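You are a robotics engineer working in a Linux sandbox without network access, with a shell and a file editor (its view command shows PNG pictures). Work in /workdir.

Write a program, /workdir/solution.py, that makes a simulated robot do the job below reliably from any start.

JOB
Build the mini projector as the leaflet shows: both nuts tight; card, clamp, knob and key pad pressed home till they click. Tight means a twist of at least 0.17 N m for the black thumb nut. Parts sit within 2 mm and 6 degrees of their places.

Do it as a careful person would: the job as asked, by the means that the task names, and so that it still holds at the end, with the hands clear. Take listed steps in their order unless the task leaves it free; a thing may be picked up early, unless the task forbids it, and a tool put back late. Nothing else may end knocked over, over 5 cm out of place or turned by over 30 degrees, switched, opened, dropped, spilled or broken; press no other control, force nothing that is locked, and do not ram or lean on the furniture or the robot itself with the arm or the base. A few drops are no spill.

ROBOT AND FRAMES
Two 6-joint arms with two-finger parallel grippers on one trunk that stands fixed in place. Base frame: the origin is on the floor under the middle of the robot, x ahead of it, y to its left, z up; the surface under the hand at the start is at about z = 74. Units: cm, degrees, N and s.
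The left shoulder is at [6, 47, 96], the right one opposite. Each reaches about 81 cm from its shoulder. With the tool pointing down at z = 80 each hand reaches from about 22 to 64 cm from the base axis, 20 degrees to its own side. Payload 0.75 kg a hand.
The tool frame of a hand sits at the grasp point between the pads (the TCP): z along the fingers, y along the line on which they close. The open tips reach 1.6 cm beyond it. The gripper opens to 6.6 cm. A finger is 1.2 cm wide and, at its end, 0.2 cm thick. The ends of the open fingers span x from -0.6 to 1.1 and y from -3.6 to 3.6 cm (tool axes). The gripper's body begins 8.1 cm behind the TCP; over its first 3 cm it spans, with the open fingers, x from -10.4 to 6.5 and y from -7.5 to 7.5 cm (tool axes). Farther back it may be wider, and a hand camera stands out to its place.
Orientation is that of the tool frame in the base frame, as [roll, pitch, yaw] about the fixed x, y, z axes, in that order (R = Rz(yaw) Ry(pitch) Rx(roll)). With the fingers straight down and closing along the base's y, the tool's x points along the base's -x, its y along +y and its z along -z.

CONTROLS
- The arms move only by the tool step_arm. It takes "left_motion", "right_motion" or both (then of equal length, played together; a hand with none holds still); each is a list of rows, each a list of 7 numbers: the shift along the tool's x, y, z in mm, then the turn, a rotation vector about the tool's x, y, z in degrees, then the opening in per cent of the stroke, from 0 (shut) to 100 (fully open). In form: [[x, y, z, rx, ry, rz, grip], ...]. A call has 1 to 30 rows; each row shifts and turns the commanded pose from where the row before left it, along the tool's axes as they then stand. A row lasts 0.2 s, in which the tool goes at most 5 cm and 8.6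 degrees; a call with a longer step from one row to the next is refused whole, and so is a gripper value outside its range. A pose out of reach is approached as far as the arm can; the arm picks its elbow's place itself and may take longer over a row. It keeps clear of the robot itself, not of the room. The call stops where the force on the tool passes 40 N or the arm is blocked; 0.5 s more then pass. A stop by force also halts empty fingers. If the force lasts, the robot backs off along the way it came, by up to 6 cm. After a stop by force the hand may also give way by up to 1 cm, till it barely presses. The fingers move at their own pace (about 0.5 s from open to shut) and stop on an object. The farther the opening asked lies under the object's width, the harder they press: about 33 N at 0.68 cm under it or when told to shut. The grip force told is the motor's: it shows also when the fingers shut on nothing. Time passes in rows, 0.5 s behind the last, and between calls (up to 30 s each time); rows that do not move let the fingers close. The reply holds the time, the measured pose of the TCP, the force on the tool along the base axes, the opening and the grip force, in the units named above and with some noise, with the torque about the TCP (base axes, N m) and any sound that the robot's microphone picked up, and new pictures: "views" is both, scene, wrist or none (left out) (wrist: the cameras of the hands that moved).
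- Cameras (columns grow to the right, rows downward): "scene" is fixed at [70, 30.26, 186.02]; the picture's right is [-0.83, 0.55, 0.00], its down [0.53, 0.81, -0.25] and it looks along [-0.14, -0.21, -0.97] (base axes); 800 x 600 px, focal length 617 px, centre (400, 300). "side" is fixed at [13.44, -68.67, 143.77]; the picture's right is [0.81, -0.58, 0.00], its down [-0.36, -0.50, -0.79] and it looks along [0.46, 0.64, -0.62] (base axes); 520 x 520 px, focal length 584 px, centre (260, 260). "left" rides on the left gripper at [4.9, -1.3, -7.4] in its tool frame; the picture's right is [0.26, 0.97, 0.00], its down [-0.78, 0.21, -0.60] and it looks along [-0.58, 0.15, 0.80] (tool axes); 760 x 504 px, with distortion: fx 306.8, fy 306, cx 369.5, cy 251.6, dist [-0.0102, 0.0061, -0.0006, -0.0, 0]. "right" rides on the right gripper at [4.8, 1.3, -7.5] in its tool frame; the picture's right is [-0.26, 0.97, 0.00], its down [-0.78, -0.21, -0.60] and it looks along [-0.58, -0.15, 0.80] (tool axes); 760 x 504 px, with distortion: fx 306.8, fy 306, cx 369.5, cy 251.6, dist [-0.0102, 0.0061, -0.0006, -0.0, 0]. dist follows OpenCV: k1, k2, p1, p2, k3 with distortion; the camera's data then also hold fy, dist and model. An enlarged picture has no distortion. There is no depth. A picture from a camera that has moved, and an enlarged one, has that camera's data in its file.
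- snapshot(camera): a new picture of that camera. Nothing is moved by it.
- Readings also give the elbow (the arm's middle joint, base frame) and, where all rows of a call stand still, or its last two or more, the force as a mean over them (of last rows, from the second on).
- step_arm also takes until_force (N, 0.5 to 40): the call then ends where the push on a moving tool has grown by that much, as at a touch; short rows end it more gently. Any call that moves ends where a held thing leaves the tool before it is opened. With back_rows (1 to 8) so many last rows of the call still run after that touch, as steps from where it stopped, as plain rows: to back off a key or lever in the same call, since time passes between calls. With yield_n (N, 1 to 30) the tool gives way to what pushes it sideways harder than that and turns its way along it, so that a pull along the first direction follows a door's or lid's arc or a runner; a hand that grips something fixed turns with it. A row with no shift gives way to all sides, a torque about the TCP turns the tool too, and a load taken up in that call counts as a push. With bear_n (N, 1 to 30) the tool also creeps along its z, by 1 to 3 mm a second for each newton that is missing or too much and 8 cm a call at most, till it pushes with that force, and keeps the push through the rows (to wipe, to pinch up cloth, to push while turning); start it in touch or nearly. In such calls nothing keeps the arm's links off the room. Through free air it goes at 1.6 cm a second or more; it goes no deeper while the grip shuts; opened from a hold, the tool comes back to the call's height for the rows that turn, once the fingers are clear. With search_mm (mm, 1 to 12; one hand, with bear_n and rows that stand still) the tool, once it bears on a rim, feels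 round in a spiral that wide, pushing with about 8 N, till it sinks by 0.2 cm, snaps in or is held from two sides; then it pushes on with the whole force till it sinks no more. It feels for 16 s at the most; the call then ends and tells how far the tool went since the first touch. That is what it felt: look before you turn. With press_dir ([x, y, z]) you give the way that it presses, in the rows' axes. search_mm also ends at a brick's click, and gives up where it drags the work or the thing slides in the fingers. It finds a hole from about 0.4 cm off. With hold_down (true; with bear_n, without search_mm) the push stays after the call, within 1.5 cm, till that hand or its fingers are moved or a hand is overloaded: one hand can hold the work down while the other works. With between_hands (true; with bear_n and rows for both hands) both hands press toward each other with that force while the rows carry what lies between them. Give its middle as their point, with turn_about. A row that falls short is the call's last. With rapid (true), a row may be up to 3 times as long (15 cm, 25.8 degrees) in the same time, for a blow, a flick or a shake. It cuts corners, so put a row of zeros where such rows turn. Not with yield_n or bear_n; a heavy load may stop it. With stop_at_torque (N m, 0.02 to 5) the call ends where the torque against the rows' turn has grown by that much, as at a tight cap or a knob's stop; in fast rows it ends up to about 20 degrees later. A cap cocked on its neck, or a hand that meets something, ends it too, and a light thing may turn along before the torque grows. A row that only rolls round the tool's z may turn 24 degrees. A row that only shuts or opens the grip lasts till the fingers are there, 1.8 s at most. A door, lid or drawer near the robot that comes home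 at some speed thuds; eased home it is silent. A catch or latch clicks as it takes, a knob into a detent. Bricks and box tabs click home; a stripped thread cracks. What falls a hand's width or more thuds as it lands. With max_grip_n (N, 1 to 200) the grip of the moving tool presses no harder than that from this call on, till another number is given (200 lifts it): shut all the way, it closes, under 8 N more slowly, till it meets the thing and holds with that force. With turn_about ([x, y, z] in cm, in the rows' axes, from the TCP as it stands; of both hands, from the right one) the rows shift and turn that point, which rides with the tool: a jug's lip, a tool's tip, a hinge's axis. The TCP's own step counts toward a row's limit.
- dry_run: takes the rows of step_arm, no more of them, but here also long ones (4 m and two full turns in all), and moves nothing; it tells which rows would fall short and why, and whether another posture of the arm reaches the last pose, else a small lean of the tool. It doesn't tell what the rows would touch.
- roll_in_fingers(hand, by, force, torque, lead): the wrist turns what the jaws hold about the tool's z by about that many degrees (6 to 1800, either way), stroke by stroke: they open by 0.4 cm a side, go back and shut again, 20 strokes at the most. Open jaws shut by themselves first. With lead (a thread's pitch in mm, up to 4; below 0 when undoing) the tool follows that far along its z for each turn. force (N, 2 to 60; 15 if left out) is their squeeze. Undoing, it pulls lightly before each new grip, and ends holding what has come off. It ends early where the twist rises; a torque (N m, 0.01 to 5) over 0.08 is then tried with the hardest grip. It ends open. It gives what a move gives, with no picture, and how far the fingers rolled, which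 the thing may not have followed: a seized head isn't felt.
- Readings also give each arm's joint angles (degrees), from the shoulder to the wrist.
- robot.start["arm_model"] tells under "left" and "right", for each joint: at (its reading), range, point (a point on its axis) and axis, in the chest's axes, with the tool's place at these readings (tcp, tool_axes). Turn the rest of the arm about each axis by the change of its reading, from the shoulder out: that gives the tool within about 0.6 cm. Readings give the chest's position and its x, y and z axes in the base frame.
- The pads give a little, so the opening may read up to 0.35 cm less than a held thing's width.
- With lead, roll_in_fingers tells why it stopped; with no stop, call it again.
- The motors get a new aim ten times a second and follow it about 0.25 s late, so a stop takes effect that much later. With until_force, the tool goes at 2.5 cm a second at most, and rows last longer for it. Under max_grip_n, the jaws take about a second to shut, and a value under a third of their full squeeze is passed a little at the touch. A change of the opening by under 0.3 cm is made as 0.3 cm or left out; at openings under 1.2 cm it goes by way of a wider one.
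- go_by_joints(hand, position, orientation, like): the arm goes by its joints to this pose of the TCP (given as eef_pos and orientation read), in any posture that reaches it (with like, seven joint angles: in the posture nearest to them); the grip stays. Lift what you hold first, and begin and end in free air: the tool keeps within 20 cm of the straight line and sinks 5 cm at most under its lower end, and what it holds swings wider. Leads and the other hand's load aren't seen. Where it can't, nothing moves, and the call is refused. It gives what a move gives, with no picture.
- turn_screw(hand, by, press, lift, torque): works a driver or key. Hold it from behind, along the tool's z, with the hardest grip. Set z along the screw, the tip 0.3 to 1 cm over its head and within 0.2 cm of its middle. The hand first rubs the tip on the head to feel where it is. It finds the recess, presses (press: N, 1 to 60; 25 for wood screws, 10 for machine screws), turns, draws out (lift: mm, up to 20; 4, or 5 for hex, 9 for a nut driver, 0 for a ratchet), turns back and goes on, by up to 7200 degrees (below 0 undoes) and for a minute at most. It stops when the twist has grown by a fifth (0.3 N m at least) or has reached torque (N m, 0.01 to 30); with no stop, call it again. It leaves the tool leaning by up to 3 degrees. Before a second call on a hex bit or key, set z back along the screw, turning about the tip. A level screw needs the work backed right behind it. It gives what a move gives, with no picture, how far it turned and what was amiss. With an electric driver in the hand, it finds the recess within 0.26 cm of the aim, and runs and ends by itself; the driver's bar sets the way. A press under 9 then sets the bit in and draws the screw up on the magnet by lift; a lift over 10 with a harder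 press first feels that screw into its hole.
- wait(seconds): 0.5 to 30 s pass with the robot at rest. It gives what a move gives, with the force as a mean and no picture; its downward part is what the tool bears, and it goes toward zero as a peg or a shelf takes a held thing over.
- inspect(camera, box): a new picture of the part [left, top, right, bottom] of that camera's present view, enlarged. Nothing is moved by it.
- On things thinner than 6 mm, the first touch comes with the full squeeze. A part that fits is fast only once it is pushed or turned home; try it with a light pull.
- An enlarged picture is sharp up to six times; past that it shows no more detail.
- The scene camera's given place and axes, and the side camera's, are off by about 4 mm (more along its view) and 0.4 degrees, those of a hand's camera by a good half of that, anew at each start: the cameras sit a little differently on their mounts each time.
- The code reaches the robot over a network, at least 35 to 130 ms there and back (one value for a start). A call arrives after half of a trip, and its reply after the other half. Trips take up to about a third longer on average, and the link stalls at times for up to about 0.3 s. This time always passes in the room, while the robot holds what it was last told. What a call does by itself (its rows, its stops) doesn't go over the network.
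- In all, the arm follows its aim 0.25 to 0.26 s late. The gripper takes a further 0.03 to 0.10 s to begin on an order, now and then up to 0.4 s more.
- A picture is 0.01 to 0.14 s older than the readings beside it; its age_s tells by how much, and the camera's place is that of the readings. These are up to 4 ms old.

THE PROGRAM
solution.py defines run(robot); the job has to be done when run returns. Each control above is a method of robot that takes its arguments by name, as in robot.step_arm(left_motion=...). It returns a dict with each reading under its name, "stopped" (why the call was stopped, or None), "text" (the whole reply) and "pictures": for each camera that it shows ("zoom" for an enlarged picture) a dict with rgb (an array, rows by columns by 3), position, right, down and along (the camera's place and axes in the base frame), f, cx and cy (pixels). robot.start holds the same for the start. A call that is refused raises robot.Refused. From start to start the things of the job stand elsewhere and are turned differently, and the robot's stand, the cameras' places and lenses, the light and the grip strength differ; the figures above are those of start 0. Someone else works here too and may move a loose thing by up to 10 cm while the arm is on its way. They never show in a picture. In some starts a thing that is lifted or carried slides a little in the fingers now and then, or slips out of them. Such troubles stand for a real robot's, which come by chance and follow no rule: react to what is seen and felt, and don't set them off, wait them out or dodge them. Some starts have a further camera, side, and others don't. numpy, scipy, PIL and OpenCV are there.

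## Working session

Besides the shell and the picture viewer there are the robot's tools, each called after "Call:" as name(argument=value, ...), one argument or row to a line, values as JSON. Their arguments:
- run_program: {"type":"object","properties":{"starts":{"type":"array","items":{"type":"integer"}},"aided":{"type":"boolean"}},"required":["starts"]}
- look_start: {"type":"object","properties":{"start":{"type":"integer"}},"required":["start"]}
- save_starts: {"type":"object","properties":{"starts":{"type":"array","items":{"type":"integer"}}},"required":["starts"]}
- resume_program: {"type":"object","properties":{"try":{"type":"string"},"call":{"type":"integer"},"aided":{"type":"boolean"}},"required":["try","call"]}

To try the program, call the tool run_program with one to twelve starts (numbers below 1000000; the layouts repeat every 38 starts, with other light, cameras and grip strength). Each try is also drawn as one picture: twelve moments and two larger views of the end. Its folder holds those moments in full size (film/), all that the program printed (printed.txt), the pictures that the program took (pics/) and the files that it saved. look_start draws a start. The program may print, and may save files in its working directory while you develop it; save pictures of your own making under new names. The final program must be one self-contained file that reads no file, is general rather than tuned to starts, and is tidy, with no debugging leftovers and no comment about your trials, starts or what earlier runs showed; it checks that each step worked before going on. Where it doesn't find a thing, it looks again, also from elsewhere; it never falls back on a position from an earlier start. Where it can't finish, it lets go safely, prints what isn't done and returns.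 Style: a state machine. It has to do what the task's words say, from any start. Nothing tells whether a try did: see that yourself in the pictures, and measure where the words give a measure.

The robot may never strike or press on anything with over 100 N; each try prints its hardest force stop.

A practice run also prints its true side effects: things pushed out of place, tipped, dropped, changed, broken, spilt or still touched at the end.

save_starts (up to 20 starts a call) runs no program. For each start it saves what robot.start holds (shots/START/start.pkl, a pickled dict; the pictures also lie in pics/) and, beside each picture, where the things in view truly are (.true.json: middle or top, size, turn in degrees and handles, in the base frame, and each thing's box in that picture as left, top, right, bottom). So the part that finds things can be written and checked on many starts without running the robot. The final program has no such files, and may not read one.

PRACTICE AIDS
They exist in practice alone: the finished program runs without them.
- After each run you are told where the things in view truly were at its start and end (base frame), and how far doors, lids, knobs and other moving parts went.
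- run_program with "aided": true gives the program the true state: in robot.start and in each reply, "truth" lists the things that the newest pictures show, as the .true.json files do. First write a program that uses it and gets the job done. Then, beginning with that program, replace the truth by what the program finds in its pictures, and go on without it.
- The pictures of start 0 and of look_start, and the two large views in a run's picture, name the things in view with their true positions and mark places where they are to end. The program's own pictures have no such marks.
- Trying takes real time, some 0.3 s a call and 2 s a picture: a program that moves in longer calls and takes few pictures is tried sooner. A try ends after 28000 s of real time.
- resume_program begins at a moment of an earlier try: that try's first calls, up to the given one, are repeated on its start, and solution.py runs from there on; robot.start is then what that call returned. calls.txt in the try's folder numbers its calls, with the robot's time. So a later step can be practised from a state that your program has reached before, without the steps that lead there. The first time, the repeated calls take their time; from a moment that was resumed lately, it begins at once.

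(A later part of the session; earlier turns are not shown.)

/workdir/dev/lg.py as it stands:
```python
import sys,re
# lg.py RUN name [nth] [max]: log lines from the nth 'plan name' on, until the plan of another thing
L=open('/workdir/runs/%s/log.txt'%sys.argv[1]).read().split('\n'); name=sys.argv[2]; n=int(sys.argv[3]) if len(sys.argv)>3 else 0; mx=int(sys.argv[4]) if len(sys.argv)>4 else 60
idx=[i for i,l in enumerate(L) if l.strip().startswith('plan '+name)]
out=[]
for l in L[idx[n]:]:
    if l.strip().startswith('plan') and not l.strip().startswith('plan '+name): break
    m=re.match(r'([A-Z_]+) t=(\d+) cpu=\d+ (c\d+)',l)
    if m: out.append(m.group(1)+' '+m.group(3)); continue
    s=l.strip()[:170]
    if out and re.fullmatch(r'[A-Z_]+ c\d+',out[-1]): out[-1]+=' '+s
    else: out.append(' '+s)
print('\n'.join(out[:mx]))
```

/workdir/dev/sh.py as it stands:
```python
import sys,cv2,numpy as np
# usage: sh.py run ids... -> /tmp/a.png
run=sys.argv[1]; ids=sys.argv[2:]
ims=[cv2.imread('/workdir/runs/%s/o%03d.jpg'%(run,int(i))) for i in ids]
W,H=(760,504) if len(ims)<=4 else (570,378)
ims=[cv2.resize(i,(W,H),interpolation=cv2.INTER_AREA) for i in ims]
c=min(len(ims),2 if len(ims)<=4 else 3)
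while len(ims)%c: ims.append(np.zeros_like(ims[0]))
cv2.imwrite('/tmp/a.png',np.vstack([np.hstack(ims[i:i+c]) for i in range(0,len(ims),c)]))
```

```bash
cd /workdir; python dev/lg.py 023_start8 clamp 0 14; python dev/lg.py 023_start9 fan 0 22;  python dev/lg.py 023_start9 keypad 0 7; python dev/lg.py 023_start3 clamp 1 40 | tail -22; python dev/sh.py 023_start8 197 198 199 200
```

```text
 plan clamp right w4.8 lean0->(35,-34)0 + right w4.8 lean45->(32,-32)45 + right w4.8 lean90->(32,-2)0
APPROACH c488 see #197 clamp 0.54 d=[0.5 0.0 -0.2] [0.2 -0.5 0.1] err [-2 -3 -0]
GRASP c490 servo [1.9 -0.5 2.2]
 see #198 clamp 0.45 d=[0.3 0.5 0.0] [-0.2 0.2 0.1] err [-2 -2 -0]
 servo [1.8 -0.3 1.2] [2.6 1.0 2.0]
 grip 4.70 of 4.80 f=32.5
LIFT c495
CARRY c496 see #199 clamp 0.37 d=[0.1 -0.3 -1.0] [-1.2 -0.6 0.3] err [-3 -4 -1]
SET_DOWN c498 servo [-1.3 -0.9 -0.3] [0.1 0.1 -0.0] [0.2 -0.4 -3.6]
RELEASE c501
CHOOSE c503 plan clamp right w4.8 lean45->(32,-32)45 + right w4.8 lean90->(32,-2)0
APPROACH c503 TRUTH c506 yellow lens clamp [36.4 -29.4 74.6] -> [36.1 -35.6 74.6] tilt 90 yaw 30.0
 see #200 clamp 0.43 d=[-1.2 0.3 -1.9] [0.6 0.5 -0.7] err [-3 -3 -2]
GRASP c506 servo [-0.6 0.1 -6.9]
 plan fan left w4.0 lean37->(32,28)37
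CALIBRATE c28 fingers 0.64 [-0.29 0.08 0.00]
 see #4 chassis 0.60 d=[-3.6 -6.4 0.9] [-1.8 0.0 -1.2] err [-2 -7 1]
 fingers 0.70 [0.01 -0.00 0.00]
 see #5 chassis 0.62 d=[-0.8 -1.7 1.1] [-0.3 0.0 -0.1] err [-1 -1 2]
 see #6 rack 0.61 d=[-1.6 -2.1 0.3] [-0.4 -0.2 -0.1]
 fingers 0.62 [-0.00 -0.00 0.01]
 see #7 chassis 0.64 d=[0.3 -1.1 0.2] [-0.2 -0.0 -0.1] err [-3 1 1]
 see #8 rack 0.55 d=[0.0 -0.6 1.0] [0.0 -0.3 -0.3]
CHOOSE c35 plan fan left w4.0 lean37->(36,-12)37
APPROACH c35 see #9 fan 0.79 d=[-2.1 -2.5 -1.3] [-0.1 0.2 -0.4] err [-5 2 -1]
GRASP c37 servo [-0.2 1.3 -2.7]
 see #10 fan 0.81 d=[0.8 0.1 -0.6] [0.2 0.1 0.1] err [-3 4 -1]
 grasp: the fingers do not get down to the fan
 servo [-0.5 -0.9 -1.9] [1.4 -2.8 5.3]
RECOVER c41
CHOOSE c44 plan fan left w4.0 lean37->(36,-12)37
APPROACH c45 see #11 fan 0.58 d=[-0.2 -0.3 -0.1] [0.1 -0.2 0.1] err [-4 4 -0]
GRASP c48 servo [-0.1 -0.7 0.2]
 see #12 fan 0.54 d=[0.2 -0.2 -0.1] [0.4 -0.9 0.4] err [-4 4 -0]
 grasp: the fingers do not get down to the fan
 servo [0.8 -0.6 0.9] [2.4 -2.6 6.0]
 plan keypad left w1.8 lean0->(32,28)0
APPROACH c92 TRUTH c95 projector lens [29.0 -2.4 75.8] -> [31.5 -24.9 75.8] tilt 0 yaw -31.0
 see #19 keypad 0.50 d=[-1.3 -0.0 4.0] [0.0 -0.0 -0.2]
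GRASP c95 servo [-1.1 -2.9 3.7]
 see #20 keypad 0.52 d=[-0.3 1.0 2.3] [-0.3 -0.2 -0.2]
 grasp: the fingers do not get down to the keypad
 servo [1.0 -2.0 1.2] [0.8 -3.7 4.1]
 plan clamp left w4.8 lean25->(28,22)25
APPROACH c28 see #5 clamp 0.40 d=[0.1 -2.3 -1.6] [0.3 -0.7 0.5] err [-4 0 -2]
GRASP c30 servo [-1.0 0.6 -0.8]
 see #6 clamp 0.44 d=[-0.2 -0.2 -0.8] [0.3 0.4 0.1] err [-6 -1 -1]
 servo [-0.0 0.6 -0.1] [-0.5 1.2 0.7]
 grip 4.71 of 4.80 f=26.6
LIFT c35
CARRY c36 see #7 clamp 0.46 d=[0.0 -0.5 1.1] [0.4 1.0 0.4] err [-7 -1 1]
SET_DOWN c38 servo [0.3 0.3 0.7] [0.3 0.2 0.3] [0.1 0.6 -4.5]
RELEASE c41
CHOOSE c43
```

View /workdir/runs/023_start8/film.png

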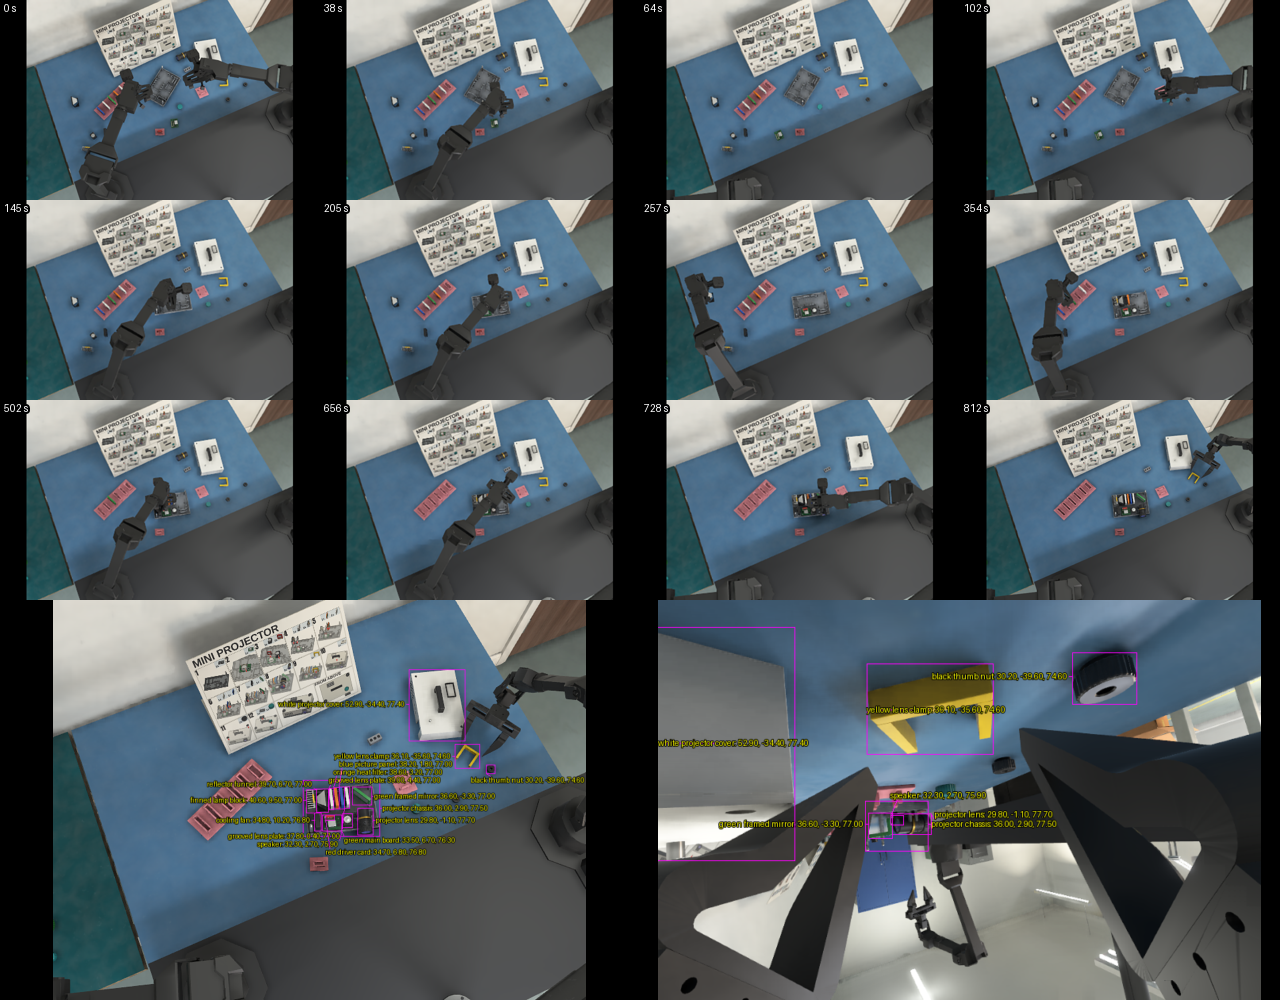

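```bash
cd /workdir; ls; ls runs | tail -12; grep "TRUTH.*cover" runs/023_start8/log.txt | head; wc -l src/*.py
```

```text
build.sh
data
dev
pics
runs
shots
solution.py
src
start0
021_start5
021_start8
022_start5
022_start8
023_start0
023_start14
023_start2
023_start3
023_start5
023_start7
023_start8
023_start9
   TRUTH c445 white projector cover [52.6 -27.8 77.4] -> [52.5 -34.5 77.4] tilt 0 yaw 162.0
     4 src/05_note.py
   168 src/10_geom.py
   108 src/20_shape.py
   278 src/30_parts.py
   274 src/40_vision.py
    73 src/45_match.py
    83 src/50_belief.py
   180 src/55_arm.py
   288 src/60_sight.py
   266 src/70_plan.py
   501 src/80_job.py
  2223 total
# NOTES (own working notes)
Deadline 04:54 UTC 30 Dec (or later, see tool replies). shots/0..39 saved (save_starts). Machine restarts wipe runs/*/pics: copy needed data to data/
```

```bash
cd /workdir; cat src/10_geom.py src/20_shape.py src/30_parts.py
```

```text
import collections
import functools
import itertools
import math

import cv2
import numpy as np
from scipy.spatial import ConvexHull
from scipy.spatial.transform import Rotation

TABLE = 74.0
HANDS = ("left", "right")
UP = np.array([0.0, 0.0, 1.0])
DEG = math.pi / 180


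# ---------------------------------------------------------------- rigid poses (4 x 4, cm)

def shift(x=0.0, y=0.0, z=0.0):
    T = np.eye(4)
    T[:3, 3] = x, y, z
    return T


def turn(axis, degrees):
    """Rotation about the x (0), y (1) or z (2) axis."""
    c, s = math.cos(degrees * DEG), math.sin(degrees * DEG)
    i, j = (axis + 1) % 3, (axis + 2) % 3
    T = np.eye(4)
    T[i, i] = T[j, j] = c
    T[i, j], T[j, i] = -s, s
    return T


def inv(T):
    out = np.eye(4)
    out[:3, :3] = T[:3, :3].T
    out[:3, 3] = -T[:3, :3].T @ T[:3, 3]
    return out


def apply(T, points):
    return np.asarray(points) @ T[:3, :3].T + T[:3, 3]


def from_twist(v):
    """Pose from a shift (cm) and a rotation vector (radians)."""
    T = np.eye(4)
    T[:3, :3] = cv2.Rodrigues(np.asarray(v[3:6], float))[0]
    T[:3, 3] = v[:3]
    return T


def to_twist(T):
    return np.r_[T[:3, 3], Rotation.from_matrix(T[:3, :3]).as_rotvec()]


def adjoint(T):
    """Carries a twist from the frame's own axes and origin to those of its parent."""
    A = np.kron(np.eye(2), T[:3, :3])
    A[:3, 3:] = np.cross(T[:3, 3], T[:3, :3].T).T
    return A


def blend(A, B, t):
    return A @ from_twist(t * to_twist(inv(A) @ B))


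def gap(A, B):
    """Distance (cm) and angle (degrees) between two poses."""
    cos = (np.trace(A[:3, :3].T @ B[:3, :3]) - 1) / 2
    return float(np.linalg.norm(A[:3, 3] - B[:3, 3])), math.acos(min(1.0, max(-1.0, cos))) / DEG


def unit(v):
    v = np.asarray(v, float)
    return v / np.maximum(np.linalg.norm(v, axis=-1, keepdims=True), 1e-12)


def wrap(degrees):
    return (degrees + 180.0) % 360.0 - 180.0


def heading(T, axis=0):
    return math.atan2(T[1, axis], T[0, axis]) / DEG


def raised(T, height):
    return shift(z=height) @ T


def tool_down(x, y, z, yaw=0.0, lean=0.0):
    """Tool pose with the fingers down; at yaw 0 the camera side faces the robot."""
    return shift(x, y, z) @ turn(2, yaw) @ turn(1, 180 - lean)


# ---------------------------------------------------------------- arm kinematics

MIRROR = {"left": -1.0, "right": 1.0}
SHOULDER = {"left": np.array([6.0, 47.0, 96.0]), "right": np.array([6.0, -47.0, 96.0])}
ELBOW_AHEAD, ELBOW_UP, FOREARM, HAND_LENGTH = 5.955, 30.0, 30.0, 19.97
UPPER_ARM = math.hypot(ELBOW_AHEAD, ELBOW_UP)
JOINT_LOW = np.array([-120.0, -98.0, 25.0, -100.0, 14.0, -168.0])
JOINT_HIGH = np.array([120.0, 69.3, 172.0, 100.0, 120.0, 168.0])
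LINK_MASSES = ((1, 1.3, (2, 0, 15)), (2, 1.1, (15, 0, 0)), (4, 0.4, (2, 0, 0)), (5, 0.7, (8, 0, 1.5)))


def link_frames(hand, q):
    """Frames at the six joints (degrees) and, last, the tool frame."""
    s = MIRROR[hand]
    waist = shift(*SHOULDER[hand]) @ turn(2, s * q[0])
    upper = waist @ turn(1, q[1])
    elbow = upper @ shift(ELBOW_AHEAD, 0, ELBOW_UP) @ turn(1, q[2] - 90)
    fore = elbow @ shift(FOREARM) @ turn(0, s * q[3])
    wrist = fore @ turn(1, q[4])
    palm = wrist @ turn(0, s * q[5])
    return [waist, upper, elbow, fore, wrist, palm, palm @ shift(HAND_LENGTH) @ turn(1, 90)]


def forward(hand, q):
    return link_frames(hand, q)[-1]


def jacobian(hand, q):
    """Tool motion (cm and radians, base axes) for a radian of each joint."""
    frames = link_frames(hand, q)
    s = MIRROR[hand]
    axes = np.array([F[:3, k] * sign for F, k, sign in zip(frames, (2, 1, 1, 0, 1, 0), (s, 1, 1, s, 1, s))])
    levers = frames[-1][:3, 3] - np.array([F[:3, 3] for F in frames[:6]])
    return np.vstack([np.cross(axes, levers).T, axes.T])


def inverse(hand, T):
    """Joint angles for tool poses (... x 4 x 4), elbow up and wrist bent down; NaN out of reach."""
    s = MIRROR[hand]
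    w = T[..., :3, 3] - HAND_LENGTH * T[..., :3, 2] - SHOULDER[hand]
    level, span = np.hypot(w[..., 0], w[..., 1]), np.linalg.norm(w, axis=-1)
    span = np.where((span < UPPER_ARM + FOREARM) & (level > 4), span, np.nan)
    bearing, crank = np.arctan2(w[..., 1], w[..., 0]), math.atan2(ELBOW_AHEAD, ELBOW_UP)
    elbow = np.arccos((span ** 2 - UPPER_ARM ** 2 - FOREARM ** 2) / (2 * UPPER_ARM * FOREARM)) + crank
    lift = np.arccos((span ** 2 + UPPER_ARM ** 2 - FOREARM ** 2) / (2 * UPPER_ARM * span))
    shoulder = math.pi / 2 - np.arctan2(w[..., 2], level) - lift - crank
    cb, sb, cp, sp = np.cos(bearing), np.sin(bearing), np.sin(shoulder + elbow), -np.cos(shoulder + elbow)
    along = np.einsum("...i,...ij->...j", np.stack([cb * cp, sb * cp, -sp], -1), T[..., :3, :3])
    x, y, z = T[..., 0, 2], T[..., 1, 2], T[..., 2, 2]
    twist = np.arctan2(cb * y - sb * x, -(cb * x + sb * y) * sp - cp * z)
    pitch, roll = np.arccos(np.clip(along[..., 2], -1, 1)), np.arctan2(along[..., 1], -along[..., 0])
    return np.stack([s * bearing, shoulder, elbow, s * twist, pitch, s * roll], -1) / DEG


def strain(hand, T):
    """How awkward tool poses are for an arm: about 0 when at ease, infinite where it cannot go."""
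    q = inverse(hand, T)
    allowed = ((q > JOINT_LOW) & (q < JOINT_HIGH)).all(-1)
    stretch, twist, roll = (np.maximum(v, 0) for v in (66 - q[..., 2], abs(q[..., 3]) - 40, abs(q[..., 5]) - 130))
    lean = np.arccos(np.clip(-T[..., 2, 2], -1, 1)) / DEG
    return np.where(allowed, (stretch / 24) ** 3 + (twist / 50) ** 2 + (roll / 50) ** 2 + (lean / 35) ** 2
                    + np.maximum(q[..., 1] - 65, 0) / 2, np.inf)


def gravity_torques(hand, q):
    """Torque (N m) that the arm's own weight puts on each joint."""
    frames, axes = link_frames(hand, q), jacobian(hand, q)[3:].T
    torques = np.zeros(6)
    for link, mass, centre in LINK_MASSES:
        levers = apply(frames[link], centre) - np.array([F[:3, 3] for F in frames[:link + 1]])
        torques[:link + 1] += (axes[:link + 1] * np.cross(levers, -0.0981 * mass * UP)).sum(1)
    return torques


# ---------------------------------------------------------------- solid models

class Solid:
    """A convex body of one colour. A ghost hides what is behind it but offers no edges."""

    def __init__(self, points, colour, ghost=False):
        self.points = np.asarray(points, float)
        self.colour = np.asarray(colour, float)
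        self.ghost = ghost

    def moved(self, T):
        return Solid(apply(T, self.points), self.colour, self.ghost)


def box(x, y, z, colour, ghost=False):
    """A box from its extents: each a (low, high) pair or a half width."""
    spans = [s if np.ndim(s) else (-s, s) for s in (x, y, z)]
    return Solid(list(itertools.product(*spans)), colour, ghost)


def lathe(profile, colour, x=0.0, y=0.0, sides=20, ghost=False):
    """An upright round body from (radius, height) pairs."""
    angles = (np.arange(sides) + 0.5) * 2 * math.pi / sides
    grow = 2 / (1 + math.cos(math.pi / sides))
    return Solid([(x + r * grow * math.cos(a), y + r * grow * math.sin(a), z) for r, z in profile for a in angles],
                 colour, ghost)


def disc(radius, z, colour, x=0.0, y=0.0, sides=20, ghost=False):
    return lathe([(radius, z[0]), (radius, z[1])], colour, x, y, sides, ghost)


def wall(inner, thick, span, z, lead, colour):
    """A wall facing -x at x = inner, with its upper inner edge bevelled by lead = (width, depth)."""
    outline = [(inner, z[0]), (inner + thick, z[0]), (inner + thick, z[1]), (inner + lead[0], z[1]),
               (inner, z[1] - lead[1])]
    return Solid([(x, y, h) for x, h in outline for y in span], colour)


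def pocket(T, half_x, half_y, thick, z, lead, colour):
    """Four bevelled walls round a rectangular seat."""
    ends = wall(half_y, thick, (-half_x - thick, half_x + thick), z, lead, colour)
    sides = wall(half_x, thick, (-half_y, half_y), z, lead, colour)
    return [(ends if angle % 180 else sides).moved(T @ turn(2, angle)) for angle in (0, 90, 180, 270)]


def hull_faces(points):
    """Face planes of a convex hull, and its edges as (vertex, vertex, face, face)."""
    hull = ConvexHull(points)
    _, first, face_of = np.unique(np.round(hull.equations * 2e3), axis=0, return_index=True, return_inverse=True)
    face_of = face_of.ravel()
    edges = []
    for k, (corners, others) in enumerate(zip(hull.simplices, hull.neighbors)):
        for j, other in enumerate(others):
            if other > k and face_of[other] != face_of[k]:
                edges.append((corners[j - 1], corners[j - 2], face_of[k], face_of[other]))
    return hull.equations[first], np.array(edges)


class Shape:
    """Convex solids joined into one rigid model, with points sampled along its edges."""

    def __init__(self, solids, spacing=0.12):
        self.solids = solids
        planes, colours, edges, wire, self.face_start, self.vertex_start = [], [], [], [], [0], [0]
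        for solid in solids:
            faces, links = hull_faces(solid.points)
            wire += [np.linspace(a, b, 2 + int(np.linalg.norm(b - a) / (4 * spacing))) for a, b in solid.points[links[:, :2]]]
            if not solid.ghost:
                edges.append(links + np.repeat([self.vertex_start[-1], self.face_start[-1]], 2))
            planes.append(faces)
            colours.append(np.tile(solid.colour, (len(faces), 1)))
            self.face_start.append(self.face_start[-1] + len(faces))
            self.vertex_start.append(self.vertex_start[-1] + len(solid.points))
        self.planes, self.colours = np.vstack(planes), np.vstack(colours)
        self.vertices = np.vstack([s.points for s in solids])
        self.wire = np.unique(np.vstack(wire).round(2), axis=0)
        self.low, self.high = self.vertices.min(0), self.vertices.max(0)
        self.centre = (self.low + self.high) / 2
        self.radius = float(np.linalg.norm(self.vertices - self.centre, axis=1).max())
        edges = np.vstack(edges) if edges else np.zeros((0, 4), int)
        lengths = np.linalg.norm(self.vertices[edges[:, 1]] - self.vertices[edges[:, 0]], axis=1)
        counts = np.round(lengths / spacing).astype(int)
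        self.links = np.repeat(edges, counts, axis=0)
        self.along = np.concatenate([(np.arange(n) + 0.5) / n for n in counts] + [[]])[:, None]
        a, b = self.vertices[self.links[:, 0]], self.vertices[self.links[:, 1]]
        self.samples, self.tangents = a + self.along * (b - a), unit(b - a)
        self.normals = self.planes[self.links[:, 2:], :3]
        self.smooth = (self.normals[:, 0] * self.normals[:, 1]).sum(1) > 0.88

    def distance(self, points, far):
        """The least distance of these points from the shape, below zero inside it, and far at the most."""
        points = points[((points > self.low - far) & (points < self.high + far)).all(1)]
        if not len(points):
            return far
        return min(far, float(np.maximum.reduceat(self.planes[:, :3] @ points.T + self.planes[:, 3:], self.face_start[:-1]).min()))


def clearance(shape, pose, items, far=1.0):
    """How close a posed shape comes to the (shape, pose) items."""
    centre = apply(pose, shape.centre)
    for other, place in items:
        if np.linalg.norm(apply(place, other.centre) - centre) < shape.radius + other.radius + far:
            T = inv(place) @ pose
            far = min(far, other.distance(apply(T, shape.wire), max(far, 0)), shape.distance(apply(inv(T), other.wire), max(far, 0)))
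    return far


# ---------------------------------------------------------------- the kit, measured in cm

CLOTH = (70, 105, 135)
GREY, DARK, STEEL, WHITE = (105, 105, 108), (42, 42, 44), (165, 165, 165), (210, 210, 205)
PINK, YELLOW = (190, 115, 125), (220, 185, 48)
FLOOR, RIM, LEAD = 0.8, 1.6, (0.12, 0.12)
POSTS = ((8.3, 5.0), (-8.3, -5.0))
LID = 4.7
TIP, TIP_MIDDLE, FULL_OPENING = 1.6, 0.36, 6.6
PINCH = np.array([TIP_MIDDLE, 0.0, TIP - 0.15])


def plate_guides(T, slots, half):
    """Two grooved uprights that take plates at these places along x."""
    solids = []
    for side in (T, T @ turn(2, 180)):
        solids.append(wall(half, 0.315, (slots[0] - 0.7, slots[-1] + 0.7), (FLOOR, 2.4), LEAD, GREY).moved(side @ turn(2, 90)))
        for x, s in itertools.product(slots, (1, -1)):
            rib = wall(0.385, 0.315, sorted((s * (half - 0.5), s * half)), (FLOOR, 2.4), LEAD, GREY)
            solids.append(rib.moved(side @ shift(x) @ turn(2, 90 - 90 * s)))
    return solids


def saddle(T, z, colour):
    """A bar with two horns that holds the lens barrel; z gives its foot, its top and the horns' top."""
    horn = Solid([(x, s * y, h) for x, y, h in ((1.535, 0.3, z[0]), (1.93, 0.3, z[0]), (1.93, 0.3, z[2]),
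                                                (1.535, 0.3, z[2] - 0.2), (1.7, 0.3, z[2])) for s in (1, -1)], colour)
    return [box(1.535, 0.3, z[:2], colour).moved(T), horn.moved(T), horn.moved(T @ turn(2, 180))]


def posts():
    solids = []
    for x, y in POSTS:
        solids += [disc(0.43, (FLOOR, 5.9), GREY, x, y, 16), lathe([(0.3, 5.9), (0.3, 6.98), (0.2, 7.1)], STEEL, x, y, 14)]
    return solids


def chassis():
    solids = [box(9.1, 5.8, (0, FLOOR), (71, 71, 73))]
    for T in (np.eye(4), turn(2, 180)):
        solids += [box(9.5, (5.82, 6.2), (0, RIM), GREY).moved(T), box((9.12, 9.5), 5.82, (0, RIM), GREY).moved(T)]
    for x, y, half_x, half_y, top in ((-7.7, 2.4, 1.035, 2.535, 1.8), (-4.74, 2.4, 1.335, 2.535, 1.5),
                                      (3.7, -2.1, 0.335, 0.635, 1.7), (7.9, -2.1, 0.335, 0.635, 1.7),
                                      (1.3, -3.5, 1.135, 1.535, 1.5), (-6.6, -3.3, 0.635, 2.035, 2.0)):
        solids += pocket(shift(x, y), half_x, half_y, 0.275, (FLOOR, top), LEAD, GREY)
    solids += plate_guides(shift(-0.3, 2.4), (-2.1, -0.7, 0.7, 2.1), 2.535)
    solids += plate_guides(shift(5.8, 2.4) @ turn(2, 45), (0,), 2.835)
    for y in (-3.475, -4.715):
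        solids += saddle(shift(5.8, y), (FLOOR, 1.9, 3.4), GREY)
    for x, y in ((-4.8, -4.9), (-1.0, -2.6)):
        solids += [disc(0.45, (FLOOR, 1.3), GREY, x, y, 16), lathe([(0.2, 1.3), (0.2, 1.95), (0.11, 2.1)], GREY, x, y, 10)]
    solids += [disc(0.3, (FLOOR, 1.3), GREY, x, y, 14) for x, y in ((-4.8, -2.1), (-1.0, -4.9))]
    return solids + posts()


def lamp():
    metal = (165, 168, 175)
    solids = [box(1, 2.5, (0, 0.35), metal), box((0.52, 0.9), 2.49, (0.35, 4.4), metal),
              box((0.52, 0.9), 1.19, (4.4, 4.41), YELLOW), box((0.9, 0.95), 1.0, (1.33, 3.33), WHITE),
              box((0.9, 0.98), 0.6, (1.73, 2.93), YELLOW), box((-0.85, 0.52), 2.38, (0.35, 3.6), (55, 57, 62), True)]
    return solids + [box((-1, 0.52), 0.1, (0.35, 4.4), metal).moved(shift(0, 0.597 * i)) for i in range(-4, 5)]


def funnel():
    horn = [(x, s * y, 2.35 + t * z) for x, y, z in ((0.81, 2.22, 1.79), (-1.3, 0.91, 0.92)) for s in (1, -1) for t in (1, -1)]
    return [box(1.3, 2.5, (0, 0.27), DARK), box((0.81, 1.28), 2.48, (0.27, 4.4), DARK), Solid(horn, (190, 195, 200)),
            box((1.28, 1.29), 2.02, (0.63, 4.07), WHITE)]


def board():
    solids = [box(2.4, 1.9, (0, 0.21), (40, 105, 55)), box(1.0, (-1.5, 0.1), (0.21, 2.0), (190, 190, 192))]
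    solids += pocket(shift(-0.4, 1.1), 1.125, 0.325, 0.26, (0.21, 0.93), LEAD, (200, 195, 175))
    chips = (((-2.05, -1.35), (-0.7, 0.1)), ((1.3, 2.1), (-1.3, -0.5)), ((1.4, 2.0), (-0.16, 0.08)))
    return solids + [box(x, y, (0.21, 0.29), DARK) for x, y in chips]


def speaker():
    return [box(1.1, 1.5, (0, 2.2), DARK), disc(0.957, (2.2, 2.27), (195, 195, 190), sides=24)]


def tile(half_x, half_y, height, radius, colour):
    """An upright slab with rounded corners."""
    arc = [(half_y - radius + radius * math.cos(a), height / 2 - radius + radius * math.sin(a)) for a in np.radians((0, 45, 90))]
    return Solid([(s * half_x, t * y, height / 2 + u * z) for y, z in arc
                  for s, t, u in itertools.product((1, -1), repeat=3)], colour)


def card():
    return [box(1.1, 0.3, (0, 2.6), (175, 42, 42)), box(0.73, 0.33, (1.05, 2.15), (140, 135, 140)), box(0.93, 0.305, (0.02, 0.5), (140, 105, 40))]


def plate(rim, pane, half=2.5):
    return [tile(0.35, half, 4.4, 0.2, rim), box(0.355, half - 0.5, (0.55, 3.85), pane, True)]


def fan():
    return [tile(0.6, 2.0, 4.0, 0.3, (52, 52, 52))]


def lens():
    black, glass = (52, 52, 54), (85, 80, 150)
    rings = ((1.5, (-1.8, 3.1), black), (1.815, (0.39, 0.84), (175, 140, 50)), (1.8, (0.38, 0.85), black), (1.79, (-3.1, -1.8), black),
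             (1.2, (3.1, 3.11), glass), (1.25, (-3.11, -3.1), glass))
    return [disc(r, span, colour, sides=32).moved(shift(z=1.75) @ turn(0, -90)) for r, span, colour in rings]


def clamp():
    return [box(2.4, 0.6, (4.2, 4.8), YELLOW)] + [box(x, 0.6, (0, 4.2), YELLOW) for x in ((1.8, 2.4), (-2.4, -1.8))]


def cover():
    black = (50, 50, 52)
    solids = [box(9.5, 6.2, (0, LID), WHITE), box(3.55, 0.64, (6.1, 6.9), black)]
    solids += [box(x, 0.64, (LID, 6.1), black) for x in ((2.64, 3.55), (-3.55, -2.64))]
    solids += pocket(shift(-3.0, 3.9), 1.94, 0.945, 0.245, (LID, LID + 0.47), LEAD, black)
    solids += [disc(0.33, (LID, LID + 0.005), DARK, x, y, 14) for x, y in POSTS]
    return solids + [lathe([(0.3, LID), (0.3, LID + 0.8), (0.2, LID + 0.9)], STEEL, 5.8, -3.4, 14)]


def projector():
    return [box(9.5, 6.2, (0, RIM), GREY)] + [solid.moved(shift(z=RIM)) for solid in cover()] + posts()[1::2]


def nut():
    return [disc(1.06, (0.4, 1.2), (58, 58, 60), sides=28), disc(0.75, (0, 0.4), DARK, sides=20),
            disc(0.34, (1.2, 1.205), (25, 33, 42), sides=16)]


def keypad():
    return [box(1.87, 0.89, (0, 1.47), (120, 120, 122))] + [disc(0.42, (1.47, 1.53), DARK, x, 0, 16) for x in (-1.16, 0, 1.16)]


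def knob():
    return [lathe([(1.36, 0), (1.36, 1.27), (1.23, 1.4)], (60, 135, 130), sides=28)]


def rack():
    solids = [box(12.2, 4.0, (0, 0.6), PINK)]
    for x, half_x, half_y in ((-10, 0.35, 2.5), (-6, 0.35, 2.5), (-2, 0.35, 2.8), (2, 0.35, 2.5), (6, 0.35, 2.5), (10, 0.6, 2)):
        solids += pocket(shift(x), half_x + 0.07, half_y + 0.07, 0.4, (0.6, 1.88), LEAD, PINK)
    return solids


def card_stand():
    return [box(2.4, 1.8, (0, 0.5), PINK)] + pocket(np.eye(4), 1.17, 0.38, 0.4, (0.5, 1.28), LEAD, PINK)


def cradle():
    return [box(2.8, 3.0, (0, 0.39), PINK)] + [s for y in (-1.41, 1.19) for s in saddle(shift(0, y), (0.39, 0.92, 1.94), PINK)]


def leaflet():
    return [box((0, 0.15), 21.6, (0, 28), (205, 200, 190)).moved(turn(1, 31))]


def platform():
    return [box((-20, 18.2), 61.5, (TABLE + 1, 84.3), (60, 60, 62), True)] + [
        disc(7.5, (84.3, 102), DARK, 6, y, 8, True) for y in (47, -47)]


def fingers(opening, sweep=0.0):
    """The two fingers in the tool frame, with the room they sweep while opening farther."""
    def section(side, z, x, outer):
        return [(a, side * (opening / 2 + b), z) for a in x for b in (0.09 * (TIP - z), outer + sweep / 2)]

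    solids = []
    for side in (1, -1):
        waist = section(side, -2.0, (-1.373, 1.565), 1.737)
        root = section(side, -5.0, (-2.8, 2.3), 2.65) + section(side, -7.5, (-2.0, 2.05), 2.65)
        bulge = disc(1.0, sorted((side * (opening / 2 + 0.55), side * (opening / 2 + 2.65))), DARK, sides=12, ghost=True)
        solids += [Solid(section(side, TIP, (-0.143, 0.855), 0.109) + waist, DARK), Solid(waist + root, DARK, True),
                   bulge.moved(shift(1.93, 0, -4.85) @ turn(0, -90))]
    return solids


PALM = Shape([box(*spans, DARK, True) for spans in (((-2.2, 3.0), 7.6, (-10, -7.6)), ((3.0, 7.0), 3.5, (-10, -6.6)),
                                                    ((-10.4, -2), 4.0, (-13.5, -8.1)), (4, 4, (-23, -10)))], 0.25)
UPPER_LINK = Shape([box((-4, 9), 5, (-4, 34), DARK, True)], 0.5)
FORE_LINK = Shape([box((-3, 33), 4.5, 4, DARK, True)], 0.5)
PLATFORM = Shape(platform(), 0.4)


@functools.lru_cache(maxsize=None)
def jaws(opening, sweep=0.0):
    return Shape(fingers(opening, sweep))


# ---------------------------------------------------------------- the catalogue

HALF_TURN = (np.eye(4), turn(2, 180))
ROUND = tuple(turn(2, angle) for angle in range(0, 360, 30))
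SIDES = (np.eye(4), turn(0, 90), turn(0, -90), turn(1, 90), turn(1, -90), turn(0, 180))


class Kind:
    """A sort of thing. Twins are the turns that leave it the same, pinches are (closing axis, middle, width, cost),
    usual counts the sides it is met lying on, and sites are the (kind, pose) places of a holder."""

    def __init__(self, solids, twins=(np.eye(4),), pinches=(), usual=1, sites=(), spacing=0.12):
        self.shape, self.twins, self.pinches, self.usual, self.sites = Shape(solids, spacing), twins, pinches, usual, sites
        self.large, self.rests = self.shape.radius > 8, []
        for side in SIDES[:1] if self.large or sites else SIDES:
            if not any(np.allclose((side @ twin)[2, :3], rest[2, :3]) for twin in twins for rest in self.rests):
                centre, lowest = apply(side, self.shape.centre), apply(side, self.shape.vertices)[:, 2].min()
                self.rests.append(shift(-centre[0], -centre[1], TABLE - lowest) @ side)


def plate_kind(rim, pane, half=2.5):
    return Kind(plate(rim, pane, half), HALF_TURN, [(1, (0, 0, 3.4), 2 * half, 0), (0, (0, 0, 3.7), 0.7, 0.6),
                                                    (1, (0, 0, 2.2), 2 * half, 1.0), (2, (0, 0, 2.2), 4.4, 1.5)])


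def block_pinches(x, y, z, height):
    return [(0, (0, 0, height), x, 0), (1, (0, 0, height), y, 0), (2, (0, 0, z / 2), z, 1.0)]


KINDS = {
    "leaflet": Kind(leaflet(), spacing=0.4),
    "cover": Kind(cover(), pinches=[(1, (0, 0, 6.2), 1.28, 0)]),
    "chassis": Kind(chassis(), pinches=[(1, (-0.3, -0.04, 1.55), 0.815, 0), (0, (-0.3, -0.25, 1.75), 5.6, 0.8)]),
    "projector": Kind(projector()),
    "rack": Kind(rack(), sites=[(name, shift(x, 0, 0.6)) for name, x in (
        ("blue plate", -10), ("white plate", -6), ("mirror", -2), ("orange plate", 2), ("white plate", 6))]),
    "stand": Kind(card_stand(), HALF_TURN, sites=[("card", shift(z=0.5))]),
    "cradle": Kind(cradle(), sites=[("lens", shift(z=0.67))]),
    "board": Kind(board(), pinches=[(0, (0, -0.7, 1.0), 2.0, 0), (1, (0, -0.7, 1.3), 1.6, 0.3), (0, (0, -0.7, 0.2), 4.8, 1.5),
                                    (2, (0, -0.7, 1.0), 2.0, 1.5), (0, (-0.4, 1.2, 0.75), 2.77, 1.5)]),
    "speaker": Kind(speaker(), HALF_TURN, block_pinches(2.2, 3.0, 2.2, 1.3)),
    "card": Kind(card(), HALF_TURN, [(0, (0, 0, 1.8), 2.2, 0), (1, (0, 0, 1.8), 0.6, 0.3), (2, (0, 0, 1.3), 2.6, 1.0)]),
    "funnel": Kind(funnel(), pinches=[(1, (1.0, 0, 3.2), 4.96, 0), (0, (0, 0, 2.5), 2.59, 0.8), (2, (1.0, 0, 2.2), 4.4, 1.5)]),
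    "lamp": Kind(lamp(), pinches=[(1, (0, 0, 3.3), 4.98, 0), (0, (-0.05, 0, 3.6), 1.9, 0.4), (2, (0, 0, 2.2), 4.4, 1.5)]),
    "orange plate": plate_kind((225, 130, 50), (115, 115, 105)),
    "white plate": plate_kind((215, 212, 205), (150, 140, 145)),
    "blue plate": plate_kind((55, 85, 175), (65, 45, 55)),
    "mirror": plate_kind((65, 150, 80), (160, 130, 135), 2.8),
    "fan": Kind(fan(), HALF_TURN, [(1, (0, 0, 3.0), 4.0, 0), (0, (0, 0, 3.3), 1.2, 0.5), (2, (0, 0, 2.0), 4.0, 1.0)]),
    "lens": Kind(lens(), [shift(z=1.75) @ turn(1, angle) @ shift(z=-1.75) for angle in range(0, 360, 90)],
                 [(0, (0, -1.0, 1.45), 3.0, 0), (0, (0, 1.9, 1.45), 3.0, 0.6), (0, (0, 2.7, 1.5), 3.0, 1.5), (0, (0, -2.6, 1.5), 3.5, 1.2)]),
    "clamp": Kind(clamp(), HALF_TURN, [(0, (0, 0, 3.9), 4.8, 0), (1, (0, 0, 4.35), 1.2, 0.4), (2, (0, 0, 4.5), 0.6, 0.8),
                                       (0, (0, 0, 1.0), 4.8, 2.0)] + [
        (0, (x, 0, z), 0.6, 1.5) for x in (2.1, -2.1) for z in (0.8, 2.8)], usual=2),
    "nut": Kind(nut(), ROUND, [(0, (0, 0, 0.7), 2.2, 0), (2, (0.7, 0, 0.8), 0.8, 1.5)]),
    "keypad": Kind(keypad(), HALF_TURN, block_pinches(3.74, 1.78, 1.5, 0.75)),
    "knob": Kind(knob(), ROUND, [(0, (0, 0, 0.6), 2.72, 0), (2, (0, 0, 0.7), 1.4, 1.5)]),
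}
PAIRS = ("white plate", "nut")


Step = collections.namedtuple("Step", "name host seat depth finish")


def step(name, x, y, z, depth, finish=None, yaw=0, host="chassis"):
    """A part's seat in its host's frame, and how far it slides down its guides."""
    return Step(name, host, shift(x, y, z) @ turn(2, yaw), depth, finish)


LEAFLET_STEPS = (
    step("board", -2.9, -3.5, 1.3, 0.8),
    step("speaker", 1.3, -3.5, FLOOR, 0.7),
    step("card", -0.4, 1.1, 0.21, 0.72, "click", host="board"),
    step("funnel", -4.74, 2.4, FLOOR, 0.7),
    step("lamp", -7.7, 2.4, FLOOR, 1.0),
    step("orange plate", -1.0, 2.4, FLOOR, 1.6),
    step("white plate", -2.4, 2.4, FLOOR, 1.6),
    step("white plate", 1.8, 2.4, FLOOR, 1.6),
    step("blue plate", 0.4, 2.4, FLOOR, 1.6),
    step("fan", -6.6, -3.3, FLOOR, 1.2),
    step("mirror", 5.8, 2.4, FLOOR, 1.6, yaw=45),
    step("lens", 5.8, -4.7, 1.65, 1.3),
    step("clamp", 5.8, -2.1, FLOOR, 0.9, "click"),
    step("cover", 0, 0, RIM, 1.2),
    step("nut", *POSTS[0], RIM + LID, 0.8, "screw", host="projector"),
    step("nut", *POSTS[1], RIM + LID, 0.8, "screw", host="projector"),
    step("keypad", -3.0, 3.9, RIM + LID, 0.47, "click", host="projector"),
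    step("knob", 5.8, -3.4, RIM + LID, 0.9, "click", host="projector"),
)
```

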